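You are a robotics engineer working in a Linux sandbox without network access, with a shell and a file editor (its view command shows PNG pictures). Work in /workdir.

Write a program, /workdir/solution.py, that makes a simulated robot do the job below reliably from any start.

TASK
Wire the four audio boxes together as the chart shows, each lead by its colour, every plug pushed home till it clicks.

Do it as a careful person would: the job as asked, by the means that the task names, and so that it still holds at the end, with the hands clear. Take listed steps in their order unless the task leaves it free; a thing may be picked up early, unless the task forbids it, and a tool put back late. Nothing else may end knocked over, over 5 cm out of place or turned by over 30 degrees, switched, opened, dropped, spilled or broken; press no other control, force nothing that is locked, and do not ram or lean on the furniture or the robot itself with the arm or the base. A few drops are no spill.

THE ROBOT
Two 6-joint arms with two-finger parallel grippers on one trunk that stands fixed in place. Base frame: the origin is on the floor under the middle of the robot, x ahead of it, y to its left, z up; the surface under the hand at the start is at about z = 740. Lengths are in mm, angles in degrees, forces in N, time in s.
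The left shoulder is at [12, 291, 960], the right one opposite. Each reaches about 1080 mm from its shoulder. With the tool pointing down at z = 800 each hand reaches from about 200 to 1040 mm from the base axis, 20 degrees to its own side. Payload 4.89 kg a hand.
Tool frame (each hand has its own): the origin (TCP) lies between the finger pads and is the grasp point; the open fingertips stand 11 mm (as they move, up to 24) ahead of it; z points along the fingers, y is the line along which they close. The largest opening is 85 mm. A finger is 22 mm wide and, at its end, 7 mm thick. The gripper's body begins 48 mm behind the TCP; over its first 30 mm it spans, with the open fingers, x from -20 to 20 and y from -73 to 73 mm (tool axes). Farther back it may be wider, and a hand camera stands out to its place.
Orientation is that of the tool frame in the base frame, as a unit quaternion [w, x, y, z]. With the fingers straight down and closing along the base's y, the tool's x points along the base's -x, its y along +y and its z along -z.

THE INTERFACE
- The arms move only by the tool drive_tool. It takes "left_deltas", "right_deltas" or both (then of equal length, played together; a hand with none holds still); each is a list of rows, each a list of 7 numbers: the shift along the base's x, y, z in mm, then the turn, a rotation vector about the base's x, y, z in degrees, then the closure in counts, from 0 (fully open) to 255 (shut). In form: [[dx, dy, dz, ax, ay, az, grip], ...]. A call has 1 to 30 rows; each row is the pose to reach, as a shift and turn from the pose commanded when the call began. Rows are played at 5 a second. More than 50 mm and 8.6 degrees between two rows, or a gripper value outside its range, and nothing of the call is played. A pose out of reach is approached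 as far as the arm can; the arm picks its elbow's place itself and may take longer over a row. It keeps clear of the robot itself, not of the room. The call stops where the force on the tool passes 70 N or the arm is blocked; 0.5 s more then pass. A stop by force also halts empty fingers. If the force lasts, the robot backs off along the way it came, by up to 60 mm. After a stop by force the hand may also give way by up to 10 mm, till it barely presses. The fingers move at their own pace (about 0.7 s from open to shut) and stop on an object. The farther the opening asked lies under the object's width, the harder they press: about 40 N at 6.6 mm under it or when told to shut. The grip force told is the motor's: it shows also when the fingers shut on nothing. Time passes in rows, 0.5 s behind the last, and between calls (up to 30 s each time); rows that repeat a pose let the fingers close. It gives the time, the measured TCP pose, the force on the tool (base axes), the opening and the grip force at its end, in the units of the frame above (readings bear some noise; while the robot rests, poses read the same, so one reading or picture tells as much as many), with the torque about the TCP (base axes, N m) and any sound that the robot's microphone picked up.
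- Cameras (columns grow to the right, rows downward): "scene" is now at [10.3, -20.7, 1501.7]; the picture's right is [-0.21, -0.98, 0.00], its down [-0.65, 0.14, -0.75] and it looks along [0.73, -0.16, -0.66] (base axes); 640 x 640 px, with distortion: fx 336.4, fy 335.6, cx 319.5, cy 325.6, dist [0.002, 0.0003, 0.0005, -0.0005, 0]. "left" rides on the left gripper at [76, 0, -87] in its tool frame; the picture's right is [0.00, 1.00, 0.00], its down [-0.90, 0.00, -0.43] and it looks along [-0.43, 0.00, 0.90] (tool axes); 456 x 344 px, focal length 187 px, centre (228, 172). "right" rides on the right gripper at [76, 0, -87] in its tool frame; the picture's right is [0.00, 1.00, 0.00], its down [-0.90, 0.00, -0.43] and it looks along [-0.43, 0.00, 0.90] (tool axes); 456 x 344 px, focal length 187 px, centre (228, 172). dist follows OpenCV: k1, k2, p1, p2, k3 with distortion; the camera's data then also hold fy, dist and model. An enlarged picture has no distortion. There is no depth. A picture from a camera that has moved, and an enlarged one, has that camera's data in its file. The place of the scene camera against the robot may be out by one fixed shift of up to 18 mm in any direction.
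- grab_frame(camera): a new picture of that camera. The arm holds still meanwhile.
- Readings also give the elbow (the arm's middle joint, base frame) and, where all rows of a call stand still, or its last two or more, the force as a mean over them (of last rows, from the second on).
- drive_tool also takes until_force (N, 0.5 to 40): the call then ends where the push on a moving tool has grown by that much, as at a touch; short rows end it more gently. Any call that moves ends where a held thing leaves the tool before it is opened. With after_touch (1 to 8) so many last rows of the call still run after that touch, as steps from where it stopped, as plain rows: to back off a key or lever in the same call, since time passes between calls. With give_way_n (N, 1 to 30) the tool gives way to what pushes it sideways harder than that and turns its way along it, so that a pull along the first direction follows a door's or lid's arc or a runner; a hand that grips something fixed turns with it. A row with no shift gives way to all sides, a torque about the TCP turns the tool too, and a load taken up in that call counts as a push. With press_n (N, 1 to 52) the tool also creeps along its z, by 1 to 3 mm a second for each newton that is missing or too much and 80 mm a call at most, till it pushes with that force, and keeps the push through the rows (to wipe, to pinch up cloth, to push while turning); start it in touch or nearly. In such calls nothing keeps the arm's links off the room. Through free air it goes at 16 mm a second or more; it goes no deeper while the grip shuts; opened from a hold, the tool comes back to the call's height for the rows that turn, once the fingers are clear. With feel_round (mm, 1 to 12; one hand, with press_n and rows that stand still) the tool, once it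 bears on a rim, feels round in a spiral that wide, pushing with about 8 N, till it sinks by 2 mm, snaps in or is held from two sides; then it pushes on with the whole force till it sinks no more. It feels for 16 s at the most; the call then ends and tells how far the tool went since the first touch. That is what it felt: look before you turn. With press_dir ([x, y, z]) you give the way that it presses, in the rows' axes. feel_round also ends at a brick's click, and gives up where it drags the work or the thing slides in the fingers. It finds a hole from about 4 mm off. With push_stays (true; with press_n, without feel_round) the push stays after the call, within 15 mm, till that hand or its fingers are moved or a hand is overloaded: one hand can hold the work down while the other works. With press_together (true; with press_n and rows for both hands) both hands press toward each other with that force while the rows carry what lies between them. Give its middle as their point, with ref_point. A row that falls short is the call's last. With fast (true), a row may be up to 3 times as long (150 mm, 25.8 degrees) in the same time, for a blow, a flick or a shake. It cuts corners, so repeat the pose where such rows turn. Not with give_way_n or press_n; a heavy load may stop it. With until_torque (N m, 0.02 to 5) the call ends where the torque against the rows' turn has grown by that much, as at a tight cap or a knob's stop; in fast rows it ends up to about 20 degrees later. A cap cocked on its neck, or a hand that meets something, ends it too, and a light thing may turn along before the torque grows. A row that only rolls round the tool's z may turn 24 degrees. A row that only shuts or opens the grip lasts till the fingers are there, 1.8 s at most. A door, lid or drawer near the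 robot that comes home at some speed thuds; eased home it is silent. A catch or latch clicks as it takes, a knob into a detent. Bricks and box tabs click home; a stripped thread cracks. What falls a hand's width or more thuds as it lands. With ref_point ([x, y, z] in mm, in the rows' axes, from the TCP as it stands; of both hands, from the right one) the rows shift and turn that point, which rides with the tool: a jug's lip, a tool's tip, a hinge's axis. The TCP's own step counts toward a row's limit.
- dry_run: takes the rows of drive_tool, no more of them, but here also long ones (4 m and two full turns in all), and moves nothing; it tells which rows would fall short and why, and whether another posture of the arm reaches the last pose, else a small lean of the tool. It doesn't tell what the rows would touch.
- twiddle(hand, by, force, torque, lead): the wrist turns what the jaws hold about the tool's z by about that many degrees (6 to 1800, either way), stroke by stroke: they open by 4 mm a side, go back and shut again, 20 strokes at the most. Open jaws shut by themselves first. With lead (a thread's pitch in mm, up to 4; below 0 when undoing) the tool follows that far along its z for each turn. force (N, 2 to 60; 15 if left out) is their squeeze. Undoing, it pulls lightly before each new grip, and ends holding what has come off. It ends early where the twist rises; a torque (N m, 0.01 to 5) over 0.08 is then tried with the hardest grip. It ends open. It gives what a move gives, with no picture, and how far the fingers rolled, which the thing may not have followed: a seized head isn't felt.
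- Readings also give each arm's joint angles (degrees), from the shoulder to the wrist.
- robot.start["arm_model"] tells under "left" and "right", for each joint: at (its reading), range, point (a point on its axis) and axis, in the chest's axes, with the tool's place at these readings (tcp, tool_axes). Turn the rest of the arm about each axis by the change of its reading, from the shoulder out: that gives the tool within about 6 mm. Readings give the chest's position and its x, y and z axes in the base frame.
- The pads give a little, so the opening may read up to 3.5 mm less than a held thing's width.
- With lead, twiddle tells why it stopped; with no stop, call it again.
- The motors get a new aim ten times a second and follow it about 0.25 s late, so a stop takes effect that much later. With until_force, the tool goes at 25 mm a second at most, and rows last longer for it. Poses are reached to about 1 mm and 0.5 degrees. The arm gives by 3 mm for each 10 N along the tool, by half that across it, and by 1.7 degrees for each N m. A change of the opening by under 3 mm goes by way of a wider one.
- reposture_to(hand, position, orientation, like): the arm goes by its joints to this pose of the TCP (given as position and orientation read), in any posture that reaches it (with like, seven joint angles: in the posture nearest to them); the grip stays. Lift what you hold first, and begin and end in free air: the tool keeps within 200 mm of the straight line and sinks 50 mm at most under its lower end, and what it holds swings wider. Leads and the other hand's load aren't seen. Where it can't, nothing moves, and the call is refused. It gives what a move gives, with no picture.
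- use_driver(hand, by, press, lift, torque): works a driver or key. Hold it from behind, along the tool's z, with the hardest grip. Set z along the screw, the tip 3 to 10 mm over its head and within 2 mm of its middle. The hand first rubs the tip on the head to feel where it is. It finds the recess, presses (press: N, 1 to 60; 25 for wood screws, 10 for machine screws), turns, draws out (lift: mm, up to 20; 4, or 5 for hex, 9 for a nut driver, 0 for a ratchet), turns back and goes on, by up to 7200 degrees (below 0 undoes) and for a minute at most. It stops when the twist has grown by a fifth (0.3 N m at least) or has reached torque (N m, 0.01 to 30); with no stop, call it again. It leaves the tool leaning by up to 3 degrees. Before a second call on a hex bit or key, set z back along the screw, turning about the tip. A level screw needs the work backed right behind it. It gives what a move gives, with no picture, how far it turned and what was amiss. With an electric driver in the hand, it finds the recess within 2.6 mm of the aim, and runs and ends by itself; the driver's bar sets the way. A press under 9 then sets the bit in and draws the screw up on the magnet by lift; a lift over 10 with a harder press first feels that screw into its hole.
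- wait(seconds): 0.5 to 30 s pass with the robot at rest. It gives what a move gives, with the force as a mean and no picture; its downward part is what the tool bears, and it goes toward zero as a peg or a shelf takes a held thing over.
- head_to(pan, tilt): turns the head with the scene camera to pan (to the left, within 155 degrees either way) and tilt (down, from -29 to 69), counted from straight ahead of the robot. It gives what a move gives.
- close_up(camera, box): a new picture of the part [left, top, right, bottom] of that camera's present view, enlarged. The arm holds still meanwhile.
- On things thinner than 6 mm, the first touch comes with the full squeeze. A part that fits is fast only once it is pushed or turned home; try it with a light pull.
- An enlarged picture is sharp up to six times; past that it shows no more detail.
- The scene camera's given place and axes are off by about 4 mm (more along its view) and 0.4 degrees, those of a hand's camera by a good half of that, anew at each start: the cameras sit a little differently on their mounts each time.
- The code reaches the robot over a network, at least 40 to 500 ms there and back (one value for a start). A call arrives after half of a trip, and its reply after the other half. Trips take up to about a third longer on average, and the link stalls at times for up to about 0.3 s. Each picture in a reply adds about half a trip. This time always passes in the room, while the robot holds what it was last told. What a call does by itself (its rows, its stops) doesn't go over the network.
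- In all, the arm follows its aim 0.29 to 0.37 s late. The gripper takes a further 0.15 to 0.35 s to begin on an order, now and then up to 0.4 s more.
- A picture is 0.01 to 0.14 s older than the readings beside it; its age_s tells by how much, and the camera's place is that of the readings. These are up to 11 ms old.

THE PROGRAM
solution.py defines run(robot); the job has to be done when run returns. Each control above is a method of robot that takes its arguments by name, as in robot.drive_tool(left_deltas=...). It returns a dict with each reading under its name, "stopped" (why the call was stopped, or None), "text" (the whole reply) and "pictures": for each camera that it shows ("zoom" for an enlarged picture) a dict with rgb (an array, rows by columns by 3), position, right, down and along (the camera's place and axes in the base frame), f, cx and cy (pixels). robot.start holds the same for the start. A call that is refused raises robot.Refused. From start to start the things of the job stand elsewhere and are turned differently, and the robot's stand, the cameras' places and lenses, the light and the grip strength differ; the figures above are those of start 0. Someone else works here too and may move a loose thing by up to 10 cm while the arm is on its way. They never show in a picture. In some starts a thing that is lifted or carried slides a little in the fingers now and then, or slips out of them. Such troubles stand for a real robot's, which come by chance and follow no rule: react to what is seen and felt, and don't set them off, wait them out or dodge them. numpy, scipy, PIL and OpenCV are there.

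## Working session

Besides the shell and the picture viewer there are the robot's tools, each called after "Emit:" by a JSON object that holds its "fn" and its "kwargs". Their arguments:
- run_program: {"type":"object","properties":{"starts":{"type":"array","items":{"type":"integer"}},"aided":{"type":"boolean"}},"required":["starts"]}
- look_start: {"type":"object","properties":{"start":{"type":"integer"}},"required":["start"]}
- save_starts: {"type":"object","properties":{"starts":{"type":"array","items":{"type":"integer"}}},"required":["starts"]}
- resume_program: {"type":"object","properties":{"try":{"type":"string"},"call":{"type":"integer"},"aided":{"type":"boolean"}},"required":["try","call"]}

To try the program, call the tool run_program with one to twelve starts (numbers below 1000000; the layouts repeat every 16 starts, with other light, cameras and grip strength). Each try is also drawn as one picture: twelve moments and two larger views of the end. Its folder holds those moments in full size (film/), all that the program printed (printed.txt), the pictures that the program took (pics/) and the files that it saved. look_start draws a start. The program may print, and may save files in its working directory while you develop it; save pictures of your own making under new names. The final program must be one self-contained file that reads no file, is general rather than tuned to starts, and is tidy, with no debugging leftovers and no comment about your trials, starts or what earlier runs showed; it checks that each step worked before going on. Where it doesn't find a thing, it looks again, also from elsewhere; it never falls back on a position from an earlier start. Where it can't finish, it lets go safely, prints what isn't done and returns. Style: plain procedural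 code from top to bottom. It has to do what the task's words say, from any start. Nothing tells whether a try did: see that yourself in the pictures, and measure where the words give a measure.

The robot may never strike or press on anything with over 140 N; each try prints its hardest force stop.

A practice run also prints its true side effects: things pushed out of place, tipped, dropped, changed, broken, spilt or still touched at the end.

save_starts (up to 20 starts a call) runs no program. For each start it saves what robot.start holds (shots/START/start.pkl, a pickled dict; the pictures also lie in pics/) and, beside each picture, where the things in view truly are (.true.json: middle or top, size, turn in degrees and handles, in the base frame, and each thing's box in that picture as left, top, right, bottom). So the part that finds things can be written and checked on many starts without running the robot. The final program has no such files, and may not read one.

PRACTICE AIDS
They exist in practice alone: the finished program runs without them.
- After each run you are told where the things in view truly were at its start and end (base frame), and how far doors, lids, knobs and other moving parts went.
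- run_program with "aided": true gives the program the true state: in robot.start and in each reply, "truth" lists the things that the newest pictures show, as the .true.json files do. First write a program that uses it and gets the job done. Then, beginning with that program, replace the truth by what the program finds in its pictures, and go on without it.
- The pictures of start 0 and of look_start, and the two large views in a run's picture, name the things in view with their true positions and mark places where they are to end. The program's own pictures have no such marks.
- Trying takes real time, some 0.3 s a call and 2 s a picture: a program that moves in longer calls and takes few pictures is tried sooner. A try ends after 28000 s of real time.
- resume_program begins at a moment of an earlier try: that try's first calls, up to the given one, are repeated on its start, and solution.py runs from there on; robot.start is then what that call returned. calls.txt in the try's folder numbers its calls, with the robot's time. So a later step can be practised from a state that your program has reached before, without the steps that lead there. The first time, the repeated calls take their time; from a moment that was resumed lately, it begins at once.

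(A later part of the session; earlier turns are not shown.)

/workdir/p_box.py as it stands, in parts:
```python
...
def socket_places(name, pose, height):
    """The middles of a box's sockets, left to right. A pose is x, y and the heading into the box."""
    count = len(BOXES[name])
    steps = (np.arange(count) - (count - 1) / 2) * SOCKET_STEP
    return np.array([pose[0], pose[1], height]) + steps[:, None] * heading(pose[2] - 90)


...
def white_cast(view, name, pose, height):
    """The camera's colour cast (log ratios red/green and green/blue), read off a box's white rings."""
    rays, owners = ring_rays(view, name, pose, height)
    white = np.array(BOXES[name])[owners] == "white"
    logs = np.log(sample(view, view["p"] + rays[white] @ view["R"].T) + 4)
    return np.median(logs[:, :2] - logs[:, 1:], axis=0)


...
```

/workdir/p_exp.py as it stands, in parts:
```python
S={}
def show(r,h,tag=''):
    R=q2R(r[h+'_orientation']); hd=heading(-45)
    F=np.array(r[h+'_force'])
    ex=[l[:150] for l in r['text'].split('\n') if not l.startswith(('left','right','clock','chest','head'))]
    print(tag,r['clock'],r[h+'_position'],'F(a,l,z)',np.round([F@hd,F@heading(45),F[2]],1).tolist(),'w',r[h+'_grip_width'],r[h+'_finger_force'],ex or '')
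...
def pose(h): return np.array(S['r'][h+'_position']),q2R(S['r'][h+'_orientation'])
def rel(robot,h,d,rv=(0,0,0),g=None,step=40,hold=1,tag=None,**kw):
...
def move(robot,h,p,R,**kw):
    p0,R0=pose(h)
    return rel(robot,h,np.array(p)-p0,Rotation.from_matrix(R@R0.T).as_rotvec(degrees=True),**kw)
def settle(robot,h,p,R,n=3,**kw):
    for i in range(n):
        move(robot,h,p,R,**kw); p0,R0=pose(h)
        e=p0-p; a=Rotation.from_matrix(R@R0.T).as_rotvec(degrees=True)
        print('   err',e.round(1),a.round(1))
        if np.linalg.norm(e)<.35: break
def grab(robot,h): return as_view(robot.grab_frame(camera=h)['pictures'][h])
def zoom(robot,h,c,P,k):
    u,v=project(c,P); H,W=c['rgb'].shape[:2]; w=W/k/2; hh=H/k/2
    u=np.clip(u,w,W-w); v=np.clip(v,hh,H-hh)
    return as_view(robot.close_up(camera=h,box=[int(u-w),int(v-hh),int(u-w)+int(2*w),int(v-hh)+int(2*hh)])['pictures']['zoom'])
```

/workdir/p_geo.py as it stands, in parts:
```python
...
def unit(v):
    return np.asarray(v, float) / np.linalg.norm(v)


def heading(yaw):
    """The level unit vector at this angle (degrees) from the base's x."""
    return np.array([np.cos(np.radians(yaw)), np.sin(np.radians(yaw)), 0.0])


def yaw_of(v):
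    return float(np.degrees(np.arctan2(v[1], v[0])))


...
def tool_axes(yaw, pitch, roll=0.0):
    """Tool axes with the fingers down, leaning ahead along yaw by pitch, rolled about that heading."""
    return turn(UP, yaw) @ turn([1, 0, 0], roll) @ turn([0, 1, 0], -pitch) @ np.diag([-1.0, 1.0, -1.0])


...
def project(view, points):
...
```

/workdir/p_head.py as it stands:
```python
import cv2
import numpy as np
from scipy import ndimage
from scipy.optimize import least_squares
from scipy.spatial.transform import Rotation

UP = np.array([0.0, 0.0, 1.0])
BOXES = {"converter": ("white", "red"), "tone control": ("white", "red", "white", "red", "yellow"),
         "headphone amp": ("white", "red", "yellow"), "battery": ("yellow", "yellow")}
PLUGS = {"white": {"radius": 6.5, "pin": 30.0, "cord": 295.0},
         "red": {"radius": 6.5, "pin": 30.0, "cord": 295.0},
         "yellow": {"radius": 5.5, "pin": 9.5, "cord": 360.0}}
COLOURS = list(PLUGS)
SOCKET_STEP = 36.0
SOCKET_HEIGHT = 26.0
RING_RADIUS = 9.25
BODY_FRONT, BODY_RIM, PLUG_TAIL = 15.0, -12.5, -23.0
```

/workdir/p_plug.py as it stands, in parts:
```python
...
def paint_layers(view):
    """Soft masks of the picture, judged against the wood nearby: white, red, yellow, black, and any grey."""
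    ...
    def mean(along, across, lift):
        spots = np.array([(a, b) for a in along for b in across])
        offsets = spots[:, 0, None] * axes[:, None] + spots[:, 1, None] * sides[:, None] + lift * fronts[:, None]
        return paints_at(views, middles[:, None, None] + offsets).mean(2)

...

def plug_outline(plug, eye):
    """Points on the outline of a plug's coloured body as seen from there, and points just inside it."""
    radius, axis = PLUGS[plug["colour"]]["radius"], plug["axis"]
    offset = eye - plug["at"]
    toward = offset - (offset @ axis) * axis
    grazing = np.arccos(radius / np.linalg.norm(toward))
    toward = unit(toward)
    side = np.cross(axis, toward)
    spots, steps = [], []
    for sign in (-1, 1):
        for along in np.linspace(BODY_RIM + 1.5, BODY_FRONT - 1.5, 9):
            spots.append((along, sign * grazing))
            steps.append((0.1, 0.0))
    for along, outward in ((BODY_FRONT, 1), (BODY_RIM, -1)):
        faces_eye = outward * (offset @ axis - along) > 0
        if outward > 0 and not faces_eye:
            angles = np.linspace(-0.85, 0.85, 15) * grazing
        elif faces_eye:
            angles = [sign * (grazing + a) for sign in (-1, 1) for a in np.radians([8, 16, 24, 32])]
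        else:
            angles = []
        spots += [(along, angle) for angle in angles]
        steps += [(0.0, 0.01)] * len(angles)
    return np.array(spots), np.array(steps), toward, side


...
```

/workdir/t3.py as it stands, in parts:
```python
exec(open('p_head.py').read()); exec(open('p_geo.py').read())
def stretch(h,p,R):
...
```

View /workdir/v/a.png

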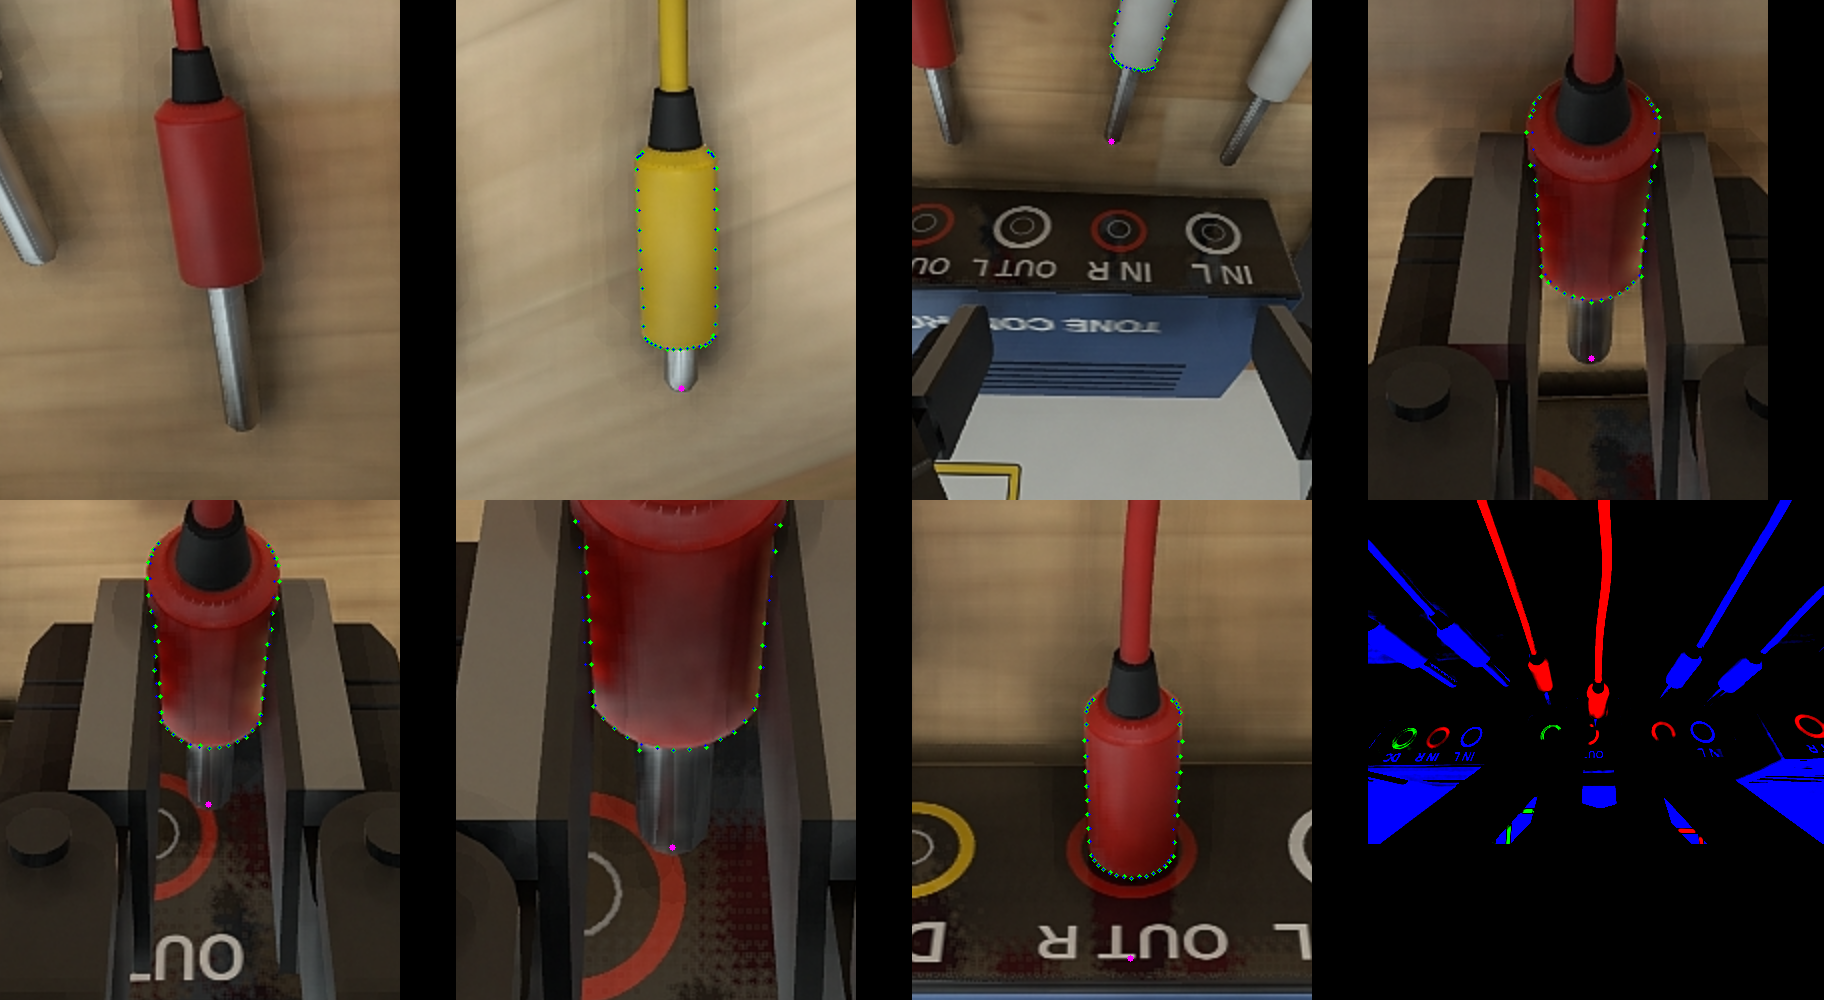

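```bash
cd /workdir; python3 - <<'E'
s=open('p_plug.py').read()
a=s.index('def plug_outline')
s=s[:a]+'''def outline_circles(colour):
    """A plug's outline as seen from behind, as circles round its axis. For each: its place along the axis,
    its radius, the outline's normal there (degrees from the axis in the picture) and the layer inside."""
    radius, own = PLUGS[colour]["radius"], COLOURS.index(colour)
    front = [(BODY_FRONT, radius, angle, own) for angle in (3, 9, 16, 24, 33, 43, 54)]
    flank = [(along, radius, 88, own) for along in np.linspace(BODY_RIM, BODY_FRONT - 2, 7)]
    rear = [(BODY_RIM, radius, angle, own) for angle in (97, 104, 111, 118)]
    relief = [(RELIEF[0], RELIEF[1], angle, 3) for angle in (6, 20, 40, 65)]
    cone = [(RELIEF[0] + t * (RELIEF[2] - RELIEF[0]), RELIEF[1] + t * (RELIEF[3] - RELIEF[1]), 98, 3)
            for t in (0.4, 0.65, 0.9)]
    half = np.array(front + flank + rear + relief + cone)
    return np.vstack([half, half * [1, 1, -1, 1]])


def outline_pixels(view, plug, circles, normals):
    """The outermost pixel of each circle along its normal."""
    side = unit(np.cross(UP, plug["axis"]))
    angles = np.radians(np.arange(0, 360, 3))[:, None]
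    out = np.cos(angles) * side + np.sin(angles) * np.cross(plug["axis"], side)
    pixels = project(view, plug["at"] + circles[:, 0, None, None] * plug["axis"] + circles[:, 1, None, None] * out)
    return pixels[np.arange(len(circles)), (pixels * normals[:, None]).sum(2).argmax(1)]


def outline_edges(view, plug, circles, reach):
    """The picture's edges within reach (mm) of a plug's outline: pixels, outward normals, which were found."""
    ahead = np.diff(project(view, [plug["at"], plug["at"] + plug["axis"]]), axis=0)[0]
    angles = np.radians(yaw_of(ahead) + circles[:, 2])
    normals = np.column_stack([np.cos(angles), np.sin(angles)])
    pixels = outline_pixels(view, plug, circles, normals)
    scale = view["f"] / ((plug["at"] - view["p"]) @ view["R"][:, 2])
    depths = np.arange(-reach - 1.2, reach + 1.21, 0.05)
    lines = (pixels[:, None] + normals[:, None] * (depths * scale)[:, None] - 0.5).astype(np.float32)
    shades = cv2.remap(cv2.GaussianBlur(view["rgb"], (0, 0), 0.7), lines, None, cv2.INTER_CUBIC)
    paint = cv2.remap(paint_layers(view), lines, None, cv2.INTER_LINEAR)
    paint = ndimage.uniform_filter1d(paint[np.arange(len(circles)), :, circles[:, 3].astype(int)], 15, axis=1)
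    slope = np.linalg.norm(shades[:, 28:-20] - shades[:, 20:-28], axis=2)
    slope = ndimage.gaussian_filter1d(slope, 1.5, axis=1)
    strength = slope * (0.15 + paint[:, 8:-40]) * (1.3 - paint[:, 40:-8])
    strength[slope < ndimage.maximum_filter1d(slope, 7, axis=1)] = 0
    strength[:, [0, -1]] = 0
    found = pixels + normals * (depths[24:-24][strength.argmax(1)] * scale)[:, None]
    return found, normals, (strength.max(1) > 5) / scale


def fit_plug(views, guess, trust, held=False):
    """Fits a plug's outline to the pictures. trust: the guess's spread ahead, sideways, up (mm) and in
    heading and tilt (degrees). Gives the plug, with the share of its outline that agrees as "fit"."""
    side = unit(np.cross(UP, guess["axis"]))
    frame = np.array([guess["axis"], side, np.cross(guess["axis"], side)])
    circles = outline_circles(guess["colour"])
    if held:
        circles = circles[np.abs(circles[:, 2]) != 88]

    def posed(x):
        return dict(guess, at=guess["at"] + x[:3] @ frame, axis=unit(np.r_[1, np.tan(np.radians(x[3:]))] @ frame))

    x = np.zeros(5)
    for reach in (3.0, 1.8, 1.0, 0.6):
        edges = [outline_edges(view, posed(x), circles, reach) for view in views]

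        def misfit(y):
            return np.concatenate([((outline_pixels(view, posed(y), circles, normals) - found) * normals).sum(1) * mm
                                   for view, (found, normals, mm) in zip(views, edges)])

        def weighed(y):
            errors = misfit(y) / (0.3 * reach)
            return np.r_[np.sign(errors) * np.sqrt(np.log1p(errors ** 2)), y / trust]

        x = least_squares(weighed, x, diff_step=None, x_scale=1.0, max_nfev=25).x
    seen = np.concatenate([mm > 0 for _, _, mm in edges])
    return dict(posed(x), fit=float((seen & (np.abs(misfit(x)) < 0.3)).mean()))


'''
s=s.replace(", diff_step=None, x_scale=1.0","")
open('p_plug.py','w').write(s)
s=open('p_box.py').read()
s=s.replace("return np.median(logs[:, :2] - logs[:, 1:], axis=0)","return np.median(logs[:, :2] - logs[:, 1:], axis=0) - 0.055")
open('p_box.py','w').write(s)
open('p_head.py','a').write("RELIEF = (-14.5, 3.9, -23.0, 2.7)\n")
E
cat p_head.py p_geo.py p_box.py p_plug.py p_exp.py > solution.py; cat >> solution.py <<'E'
def run(robot):
    S['r']=robot.start; h='right'
    move(robot,'left',[480,380,1100],tool_axes(0,0))
    C=np.array([701,-310,766.])
    move(robot,h,[640,-290,900],tool_axes(-45,20))
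    for yaw,pit,roll,d in ((-45,40,0,150),(-10,25,0,150),(-80,25,0,150),(-45,5,0,190)):
        R=tool_axes(yaw,pit,roll); along=R@[-.43,0,.9]; a=unit(along-.25*(R@[-.9,0,-.43]))
        P=C-a*d-R@[76,0,-87]; P[2]=max(P[2],825)
        move(robot,h,P,R,hold=2,tag='cal'); c=grab(robot,h); zoom(robot,h,c,C,2)
    for B,yaw,sock in (([697-9.1,-184+6.2,746.5],-34,('headphone amp',[700.13,-310.75,-44.95],0)),([543.6,-345,745.5],-68,('battery',[586.8,-396.05,-49.44],1))):
        B=np.array(B); hd=heading(yaw); R=tool_axes(yaw,25)
        P=B-hd*7; P[2]=767.6
        move(robot,h,P+[0,0,70]+hd*45,R,g=170,hold=2); c=grab(robot,h); zoom(robot,h,c,B,4)
        move(robot,h,P+[0,0,25],R,hold=2); c=grab(robot,h); zoom(robot,h,c,B,4)
        settle(robot,h,P,R,step=10); show(S['r'],h,'down')
        rel(robot,h,[0,0,0],g=255,hold=3,tag='shut')
        c=grab(robot,h); zoom(robot,h,c,B,4)
        Pg,Rg=pose(h); o=Rg.T@(B-Pg); print('o',o)
        rel(robot,h,[0,0,30],step=10,tag='lift')
        c=grab(robot,h); zoom(robot,h,c,B+30*UP,4)
        Sk=socket_places(sock[0],sock[1],766.1)[sock[2]]; hd=heading(sock[1][2]); R=tool_axes(sock[1][2],25)
        pin=30 if sock[2]==0 else 9.5
        P=Sk-hd*(15+pin+6)-R@o
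        move(robot,h,P-hd*15+15*UP,R,step=20); c=grab(robot,h); zoom(robot,h,c,Sk,2); zoom(robot,h,c,Sk-hd*(36+pin)+15*UP,4)
        settle(robot,h,P,R,step=10)
        print('P',P,'home',P+hd*(pin+6))
        if pin==30:
            rel(robot,h,[0,0,3.])
            rel(robot,h,hd*10,step=2,until_force=4,tag='touch')
            r=rel(robot,h,[0,0,0],hold=1,press_n=22,feel_round=5,press_dir=[float(x) for x in hd],tag='feel'); print(r['text'].split('head pan')[1])
        else:
            for i in range(12):
                r=rel(robot,h,hd*5,step=2,hold=2,tag=str(5+5*i))
                if np.linalg.norm(r[h+'_force'])>25: break
        c=grab(robot,h); zoom(robot,h,c,Sk-20*hd,3)
        rel(robot,h,[0,0,0],g=185,hold=2,tag='open')
        rel(robot,h,[0,0,60]-hd*10,step=15)
        c=grab(robot,h); zoom(robot,h,c,Sk-20*hd,3)
    move(robot,h,[430,-620,1100],tool_axes(0,0))
    c=grab(robot,'scene'); zoom(robot,'scene',c,Sk-50*hd+[50,50,0],4)
E
```

```text
(no output)
```

Emit:
{"fn": "run_program", "kwargs": {"starts": [0]}}

```text
start 0: the program ran to its end; ended at 111 s after 85 calls; force stops 0; side effects: none; picture: runs/007_start0/film.png
truly, at the start (base frame, mm): white signal lead middle [778.0, -10.0, 743.0]; white jack plug middle [856.0, -83.0, 746.0], turned -145.0 degrees; white jack plug middle [820.0, -108.0, 746.0], turned -145.0 degrees; red signal lead middle [775.0, 75.0, 743.0]; red jack plug middle [869.0, 23.0, 746.0], turned -131.0 degrees; red jack plug middle [841.0, -10.0, 746.0], turned -131.0 degrees; white signal lead middle [595.0, -138.0, 744.0]; white jack plug middle [697.0, -184.0, 746.0], turned -124.0 degrees; white jack plug middle [664.0, -214.0, 746.0], turned -123.0 degrees; red signal lead middle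 [694.0, -87.0, 743.0]; red jack plug middle [780.0, -153.0, 746.0], turned -139.0 degrees; red jack plug middle [746.0, -182.0, 746.0], turned -139.0 degrees; yellow power lead middle [481.0, -248.0, 742.0]; yellow power plug middle [544.0, -346.0, 746.0], turned -158.0 degrees; yellow power plug middle [504.0, -362.0, 746.0], turned -158.0 degrees; yellow power lead middle [506.0, -111.0, 742.0]
truly, at the end (base frame, mm): white signal lead middle [778.0, -10.0, 743.0]; white jack plug middle [856.0, -83.0, 746.0], turned -145.0 degrees; white jack plug middle [820.0, -108.0, 746.0], turned -145.0 degrees; red signal lead middle [775.0, 75.0, 743.0]; red jack plug middle [869.0, 23.0, 746.0], turned -131.0 degrees; red jack plug middle [841.0, -10.0, 746.0], turned -131.0 degrees; white signal lead middle [636.0, -187.0, 756.0]; white jack plug middle [724.0, -283.0, 766.0], turned -135.0 degrees; white jack plug middle [672.0, -246.0, 747.0], turned -123.0 degrees; red signal lead middle [694.0, -87.0, 743.0]; red jack plug middle [780.0, -153.0, 746.0], turned -139.0 degrees; red jack plug middle [746.0, -182.0, 746.0], turned -139.0 degrees; yellow power lead middle [501.0, -313.0, 746.0]; yellow power plug middle [573.0, -412.0, 765.0], turned -137.0 degrees; yellow power plug middle [502.0, -425.0, 746.0], turned -163.0 degrees; yellow power lead middle [533.0, -108.0, 743.0]
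1 
shut 31.3 [682.1, -174.3, 767.9] F(a,l,z) [-0.5, -0.4, -1.3] w 13.0 40.3 
o [ 3.01608648  0.20373464 22.24211578]
lift 34.2 [682.5, -173.1, 797.0] F(a,l,z) [-0.6, 0.6, -0.4] w 13.0 40.0 
   err [-0.5 -0.1  0.2] [-0.   0.1 -0. ]
   err [-0.4 -0.1  0.4] [-0.   0.1 -0. ]
   err [-0.1  0.2 -0.7] [ 0.3 -0.2  0.1]
P [ 684.60779734 -244.67542074  787.53285596] home [ 710.08584618 -270.10904076  787.53285596]
touch 46.2 [691.2, -251.0, 788.4] F(a,l,z) [0.5, 0.2, -0.9] w 13.0 40.0 ["stopped in row 7 (right hand): the force on the tool changed by as much as was asked; the commanded pose now lies on the row's line, as far along as t"]
feel 53.3 [713.2, -271.5, 788.0] F(a,l,z) [-1.3, -0.8, -1.7] w 13.0 40.2 ['the right tool went since the first touch: [15.1, -14.1, -0.1]', 'heard: snap', 'stopped in row 2 (right hand): it sank and bears again, or is held from two sides; the commanded pose is now the measured one']
, tilt: [-12.2, 41.3]
heard: snap
stopped in row 2 (right hand): it sank and bears again, or is held from two sides; the commanded pose is now the measured one
open 56.0 [713.2, -271.5, 788.0] F(a,l,z) [0.4, 0.6, 0.6] w 23.7 0.1 
   err [-1.5  0.6 -0.2] [0.1 0.  0.2]
   err [ 0.4  0.1 -0.9] [-0.4 -0.2 -0.2]
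   err [ 0.1 -1.   0.2] [ 0.2  0.  -0.2]
down 69.2 [541.1, -339.5, 767.8] F(a,l,z) [-0.2, -0.1, 0.0] w 28.9 0.1 
shut 71.5 [541.1, -339.5, 767.9] F(a,l,z) [-0.1, 0.8, -0.3] w 11.2 40.0 
o [ 4.08286133  0.25041318 22.8369774 ]
lift 74.4 [541.1, -338.3, 797.9] F(a,l,z) [0.1, -0.3, 0.0] w 11.2 39.7 
   err [ 0.1 -0.4 -1. ] [0.  0.1 0.2]
   err [ 0.1 -0.3 -0.1] [ 0.   0.  -0.4]
P [ 549.23265654 -380.22447317  788.52282221] home [ 559.31143835 -392.00021762  788.52282221]
5 83.3 [551.8, -384.3, 788.7] F(a,l,z) [-0.1, 0.5, 0.0] w 11.2 40.0 
10 85.3 [555.2, -387.0, 788.1] F(a,l,z) [-3.6, 1.9, 0.2] w 11.2 39.6 
15 87.2 [557.1, -389.0, 788.4] F(a,l,z) [-9.5, 4.5, 0.5] w 11.2 39.5 
20 89.1 [559.6, -393.5, 788.3] F(a,l,z) [-11.2, 2.0, 0.4] w 11.2 39.7 ['heard: snap']
25 91.1 [564.2, -398.8, 787.7] F(a,l,z) [-5.9, -0.5, -2.7] w 11.2 39.6 
30 93.0 [566.9, -401.9, 787.6] F(a,l,z) [-8.2, -1.6, -1.5] w 11.2 39.9 
35 94.9 [570.1, -406.4, 787.6] F(a,l,z) [-6.9, -1.0, -4.5] w 11.2 39.6 
40 96.8 [572.8, -408.9, 787.3] F(a,l,z) [-7.4, 0.3, -0.9] w 11.2 40.3 
45 98.8 [573.0, -410.6, 787.4] F(a,l,z) [-20.6, -3.2, 1.8] w 11.2 40.4 
50 100.8 [573.2, -410.9, 787.7] F(a,l,z) [-34.9, -2.8, 2.6] w 11.2 39.6 
open 104.4 [572.8, -410.7, 787.7] F(a,l,z) [-2.3, -0.8, 0.1] w 22.8 0.2
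```

```bash
cd /workdir && ls && cat p_head.py p_geo.py p_box.py
```

```text
base0.py
dev.py
mont.py
p_box.py
p_exp.py
p_geo.py
p_head.py
p_plug.py
pics
rings16.pkl
runs
shots
solution.py
start0
sz
t1.py
t2.py
t3.py
t4.py
t5.py
t6.py
t7.py
t8.py
v
import cv2
import numpy as np
from scipy import ndimage
from scipy.optimize import least_squares
from scipy.spatial.transform import Rotation

UP = np.array([0.0, 0.0, 1.0])
BOXES = {"converter": ("white", "red"), "tone control": ("white", "red", "white", "red", "yellow"),
         "headphone amp": ("white", "red", "yellow"), "battery": ("yellow", "yellow")}
PLUGS = {"white": {"radius": 6.5, "pin": 30.0, "cord": 295.0},
         "red": {"radius": 6.5, "pin": 30.0, "cord": 295.0},
         "yellow": {"radius": 5.5, "pin": 9.5, "cord": 360.0}}
COLOURS = list(PLUGS)
SOCKET_STEP = 36.0
SOCKET_HEIGHT = 26.0
RING_RADIUS = 9.25
BODY_FRONT, BODY_RIM, PLUG_TAIL = 15.0, -12.5, -23.0
RELIEF = (-14.5, 3.9, -23.0, 2.7)
# ---------------------------------------------------------------- geometry and pictures

def unit(v):
    return np.asarray(v, float) / np.linalg.norm(v)


def heading(yaw):
    """The level unit vector at this angle (degrees) from the base's x."""
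    return np.array([np.cos(np.radians(yaw)), np.sin(np.radians(yaw)), 0.0])


def yaw_of(v):
    return float(np.degrees(np.arctan2(v[1], v[0])))


def wrap(angle):
    return (angle + 180.0) % 360.0 - 180.0


def turn(axis, degrees):
    return Rotation.from_rotvec(unit(axis) * np.radians(degrees)).as_matrix()


def tool_axes(yaw, pitch, roll=0.0):
    """Tool axes with the fingers down, leaning ahead along yaw by pitch, rolled about that heading."""
    return turn(UP, yaw) @ turn([1, 0, 0], roll) @ turn([0, 1, 0], -pitch) @ np.diag([-1.0, 1.0, -1.0])


def as_view(picture):
    """A picture with its camera: place p and axes R (columns: right, down, along)."""
    axes = np.column_stack([picture["right"], picture["down"], picture["along"]])
    return {"rgb": np.asarray(picture["rgb"], np.float32), "p": np.array(picture["position"], float),
            "R": Rotation.from_matrix(axes).as_matrix(), "f": picture["f"], "fy": picture.get("fy", picture["f"]),
            "cx": picture["cx"], "cy": picture["cy"], "dist": picture.get("dist")}


def project(view, points):
    q = (np.asarray(points, float) - view["p"]) @ view["R"]
    depth = np.maximum(q[..., 2], 1.0)
    x, y = q[..., 0] / depth, q[..., 1] / depth
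    if view["dist"] is not None:
        k1, k2, p1, p2, k3 = view["dist"]
        r2 = np.minimum(x * x + y * y, 4.0)
        gain = 1 + r2 * (k1 + r2 * (k2 + r2 * k3))
        x, y = x * gain + 2 * p1 * x * y + p2 * (r2 + 2 * x * x), y * gain + p1 * (r2 + 2 * y * y) + 2 * p2 * x * y
    return np.stack([view["cx"] + view["f"] * x, view["cy"] + view["fy"] * y], -1)


def in_view(view, points, margin=0.0):
    uv = project(view, points)
    rows, columns = view["rgb"].shape[:2]
    return (uv[..., 0] > margin) & (uv[..., 0] < columns - margin) & (uv[..., 1] > margin) & (uv[..., 1] < rows - margin)


def sample(view, points, image=None):
    """The picture's values (or those of an image made from it) where these points show."""
    uv = (project(view, points) - 0.5).astype(np.float32)
    image = view["rgb"] if image is None else image
    count = uv[..., 0].size
    flat = np.zeros((-(-count // 1000) * 1000, 2), np.float32)
    flat[:count] = uv.reshape(-1, 2)
    values = cv2.remap(image, flat.reshape(-1, 1000, 2), None, cv2.INTER_LINEAR, borderMode=cv2.BORDER_CONSTANT)
    return values.reshape(len(flat), -1)[:count].reshape(uv.shape[:-1] + image.shape[2:])


# ---------------------------------------------------------------- boxes and sockets

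def socket_places(name, pose, height):
    """The middles of a box's sockets, left to right. A pose is x, y and the heading into the box."""
    count = len(BOXES[name])
    steps = (np.arange(count) - (count - 1) / 2) * SOCKET_STEP
    return np.array([pose[0], pose[1], height]) + steps[:, None] * heading(pose[2] - 90)


def paint_of(rgb):
    """Tells white, red and yellow paint apart."""
    green, blue = rgb[..., 1] / (rgb[..., 0] + 1), rgb[..., 2] / (rgb[..., 0] + 1)
    return np.where(green < 0.52, "red", np.where(blue < 0.58 * green, "yellow", "white"))


def ring_scores(view, points, yaw):
    """For each colour, how well a socket's ring shows round each of these points (0 to 1)."""
    bright = np.log(view["rgb"][..., 0] + 8)
    side = heading(yaw - 90)
    scores = {colour: 0.0 for colour in PLUGS}
    paints = paint_of(view["rgb"])
    masks = np.dstack([cv2.dilate((paints == colour).astype(np.uint8), np.ones((2, 2))) for colour in PLUGS])
    masks = masks.astype(np.float32)
    for angle in np.radians(np.arange(0, 360, 30)):
        out = np.cos(angle) * side + np.sin(angle) * UP
        inner, band, outer = (sample(view, points + r * out, bright) for r in (6.0, RING_RADIUS, 12.5))
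        contrast = np.clip(band - np.maximum(inner, outer), 0.0, 0.45) / (0.45 * 12)
        painted = sample(view, points + RING_RADIUS * out, masks)
        for k, colour in enumerate(PLUGS):
            scores[colour] = scores[colour] + contrast * painted[..., k]
    return scores


def search_box(view, name, guess, height, reach, swing):
    """The pose near a guess at which the box's rings show best, and their mean score."""
    count = len(BOXES[name])
    span = int(reach + count * SOCKET_STEP / 2)
    depth = int(reach + count * SOCKET_STEP / 2 * np.sin(np.radians(swing))) + 1
    across, ahead = np.meshgrid(np.arange(-span, span + 1.0), np.arange(-depth, depth + 1.0))
    grid = np.array([guess[0], guess[1], height]) + across[..., None] * heading(guess[2] - 90) \
        + ahead[..., None] * heading(guess[2])
    scores = ring_scores(view, grid, guess[2])
    near = (np.abs(across) <= reach) & (np.abs(ahead) <= reach)
    best = (-1.0, guess)
    for angle in sorted(np.arange(-swing, swing + 0.1, 1.0), key=abs):
        total = 0.0
        for k, colour in enumerate(BOXES[name]):
            step = (k - (count - 1) / 2) * SOCKET_STEP
            shift = np.float32([[1, 0, -step * np.cos(np.radians(angle))], [0, 1, -step * np.sin(np.radians(angle))]])
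            total = total + cv2.warpAffine(np.float32(scores[colour]), shift, across.shape[::-1])
        total = cv2.GaussianBlur(total, (0, 0), 0.7) * near / count
        spot = np.unravel_index(total.argmax(), total.shape)
        if total[spot] > best[0]:
            best = (float(total[spot]), np.array([grid[spot][0], grid[spot][1], guess[2] + angle]))
    return best[1], best[0]


def ring_rays(view, name, pose, height):
    """Rays (camera axes) through the middle line of the painted rings, and the socket that each belongs to."""
    angles = np.radians(np.arange(0, 360, 10))
    out = np.cos(angles)[:, None] * heading(pose[2] - 90) + np.sin(angles)[:, None] * UP
    radii = np.arange(5.2, 13.35, 0.1)
    rays, owners = [], []
    for k, middle in enumerate(socket_places(name, pose, height)):
        points = middle + out[:, None] * radii[:, None]
        colours = sample(view, points)
        for direction, line, seen in zip(out, colours, in_view(view, points, 2).all(1)):
            level = line[:, 0]
            peak = int(ndimage.uniform_filter1d(level, 21).argmax())
            if not seen or not 18 <= peak <= len(radii) - 19 or paint_of(line[peak]) != BOXES[name][k]:
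                continue
            top, low_in, low_out = level[peak - 5:peak + 6].mean(), level[:peak].min(), level[peak:].min()
            if top + 8 < 1.4 * (max(low_in, low_out) + 8):
                continue
            edges = []
            for way, low in ((-1, low_in), (1, low_out)):
                run = level[peak::way] - (top + low) / 2
                i = int(np.argmax(run < 0))
                if i > 0:
                    edges.append(radii[peak] + way * 0.1 * (i - 1 + run[i - 1] / (run[i - 1] - run[i])))
            if len(edges) == 2 and 1.7 < edges[1] - edges[0] < 3.7:
                rays.append((middle + direction * np.mean(edges) - view["p"]) @ view["R"])
                owners.append(k)
    return np.reshape(rays, (-1, 3)), np.array(owners, int)


def ring_misfit(place, axes, rays, owners, name, pose, height):
    """How far (mm, on the box's front) each ray passes from its ring's middle line."""
    middles = socket_places(name, pose, height)[owners]
    normal, directions = heading(pose[2]), rays @ axes.T
    hits = place + directions * (((middles - place) @ normal) / (directions @ normal))[:, None]
    return np.linalg.norm(hits - middles, axis=1) - RING_RADIUS


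def fit_box(view, name, pose, height):
    """Refines a box's pose in one picture. Also gives, for each socket, the share of its ring that agrees."""
    start, agreed = np.array(pose, float), np.zeros(len(BOXES[name]))
    for _ in range(3):
        rays, owners = ring_rays(view, name, pose, height)
        if len(rays) < 12:
            return start, agreed * 0

        def misfit(x):
            return np.r_[ring_misfit(view["p"], view["R"], rays, owners, name, x, height), 0.05 * (x - start)]

        fit = least_squares(misfit, pose, loss="soft_l1", f_scale=0.15)
        pose = fit.x
        agreed = np.bincount(owners[np.abs(fit.fun[:len(rays)]) < 0.5], minlength=len(agreed)) / 36
    return pose, agreed


def white_cast(view, name, pose, height):
    """The camera's colour cast (log ratios red/green and green/blue), read off a box's white rings."""
    rays, owners = ring_rays(view, name, pose, height)
    white = np.array(BOXES[name])[owners] == "white"
    logs = np.log(sample(view, view["p"] + rays[white] @ view["R"].T) + 4)
    return np.median(logs[:, :2] - logs[:, 1:], axis=0) - 0.055


def corrected(view, mount):
    """The view with the camera's error on its mount (turn in degrees, shift in mm, camera axes) taken out."""
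    return dict(view, R=view["R"] @ Rotation.from_rotvec(mount[:3], degrees=True).as_matrix(),
                p=view["p"] + view["R"] @ mount[3:])
```

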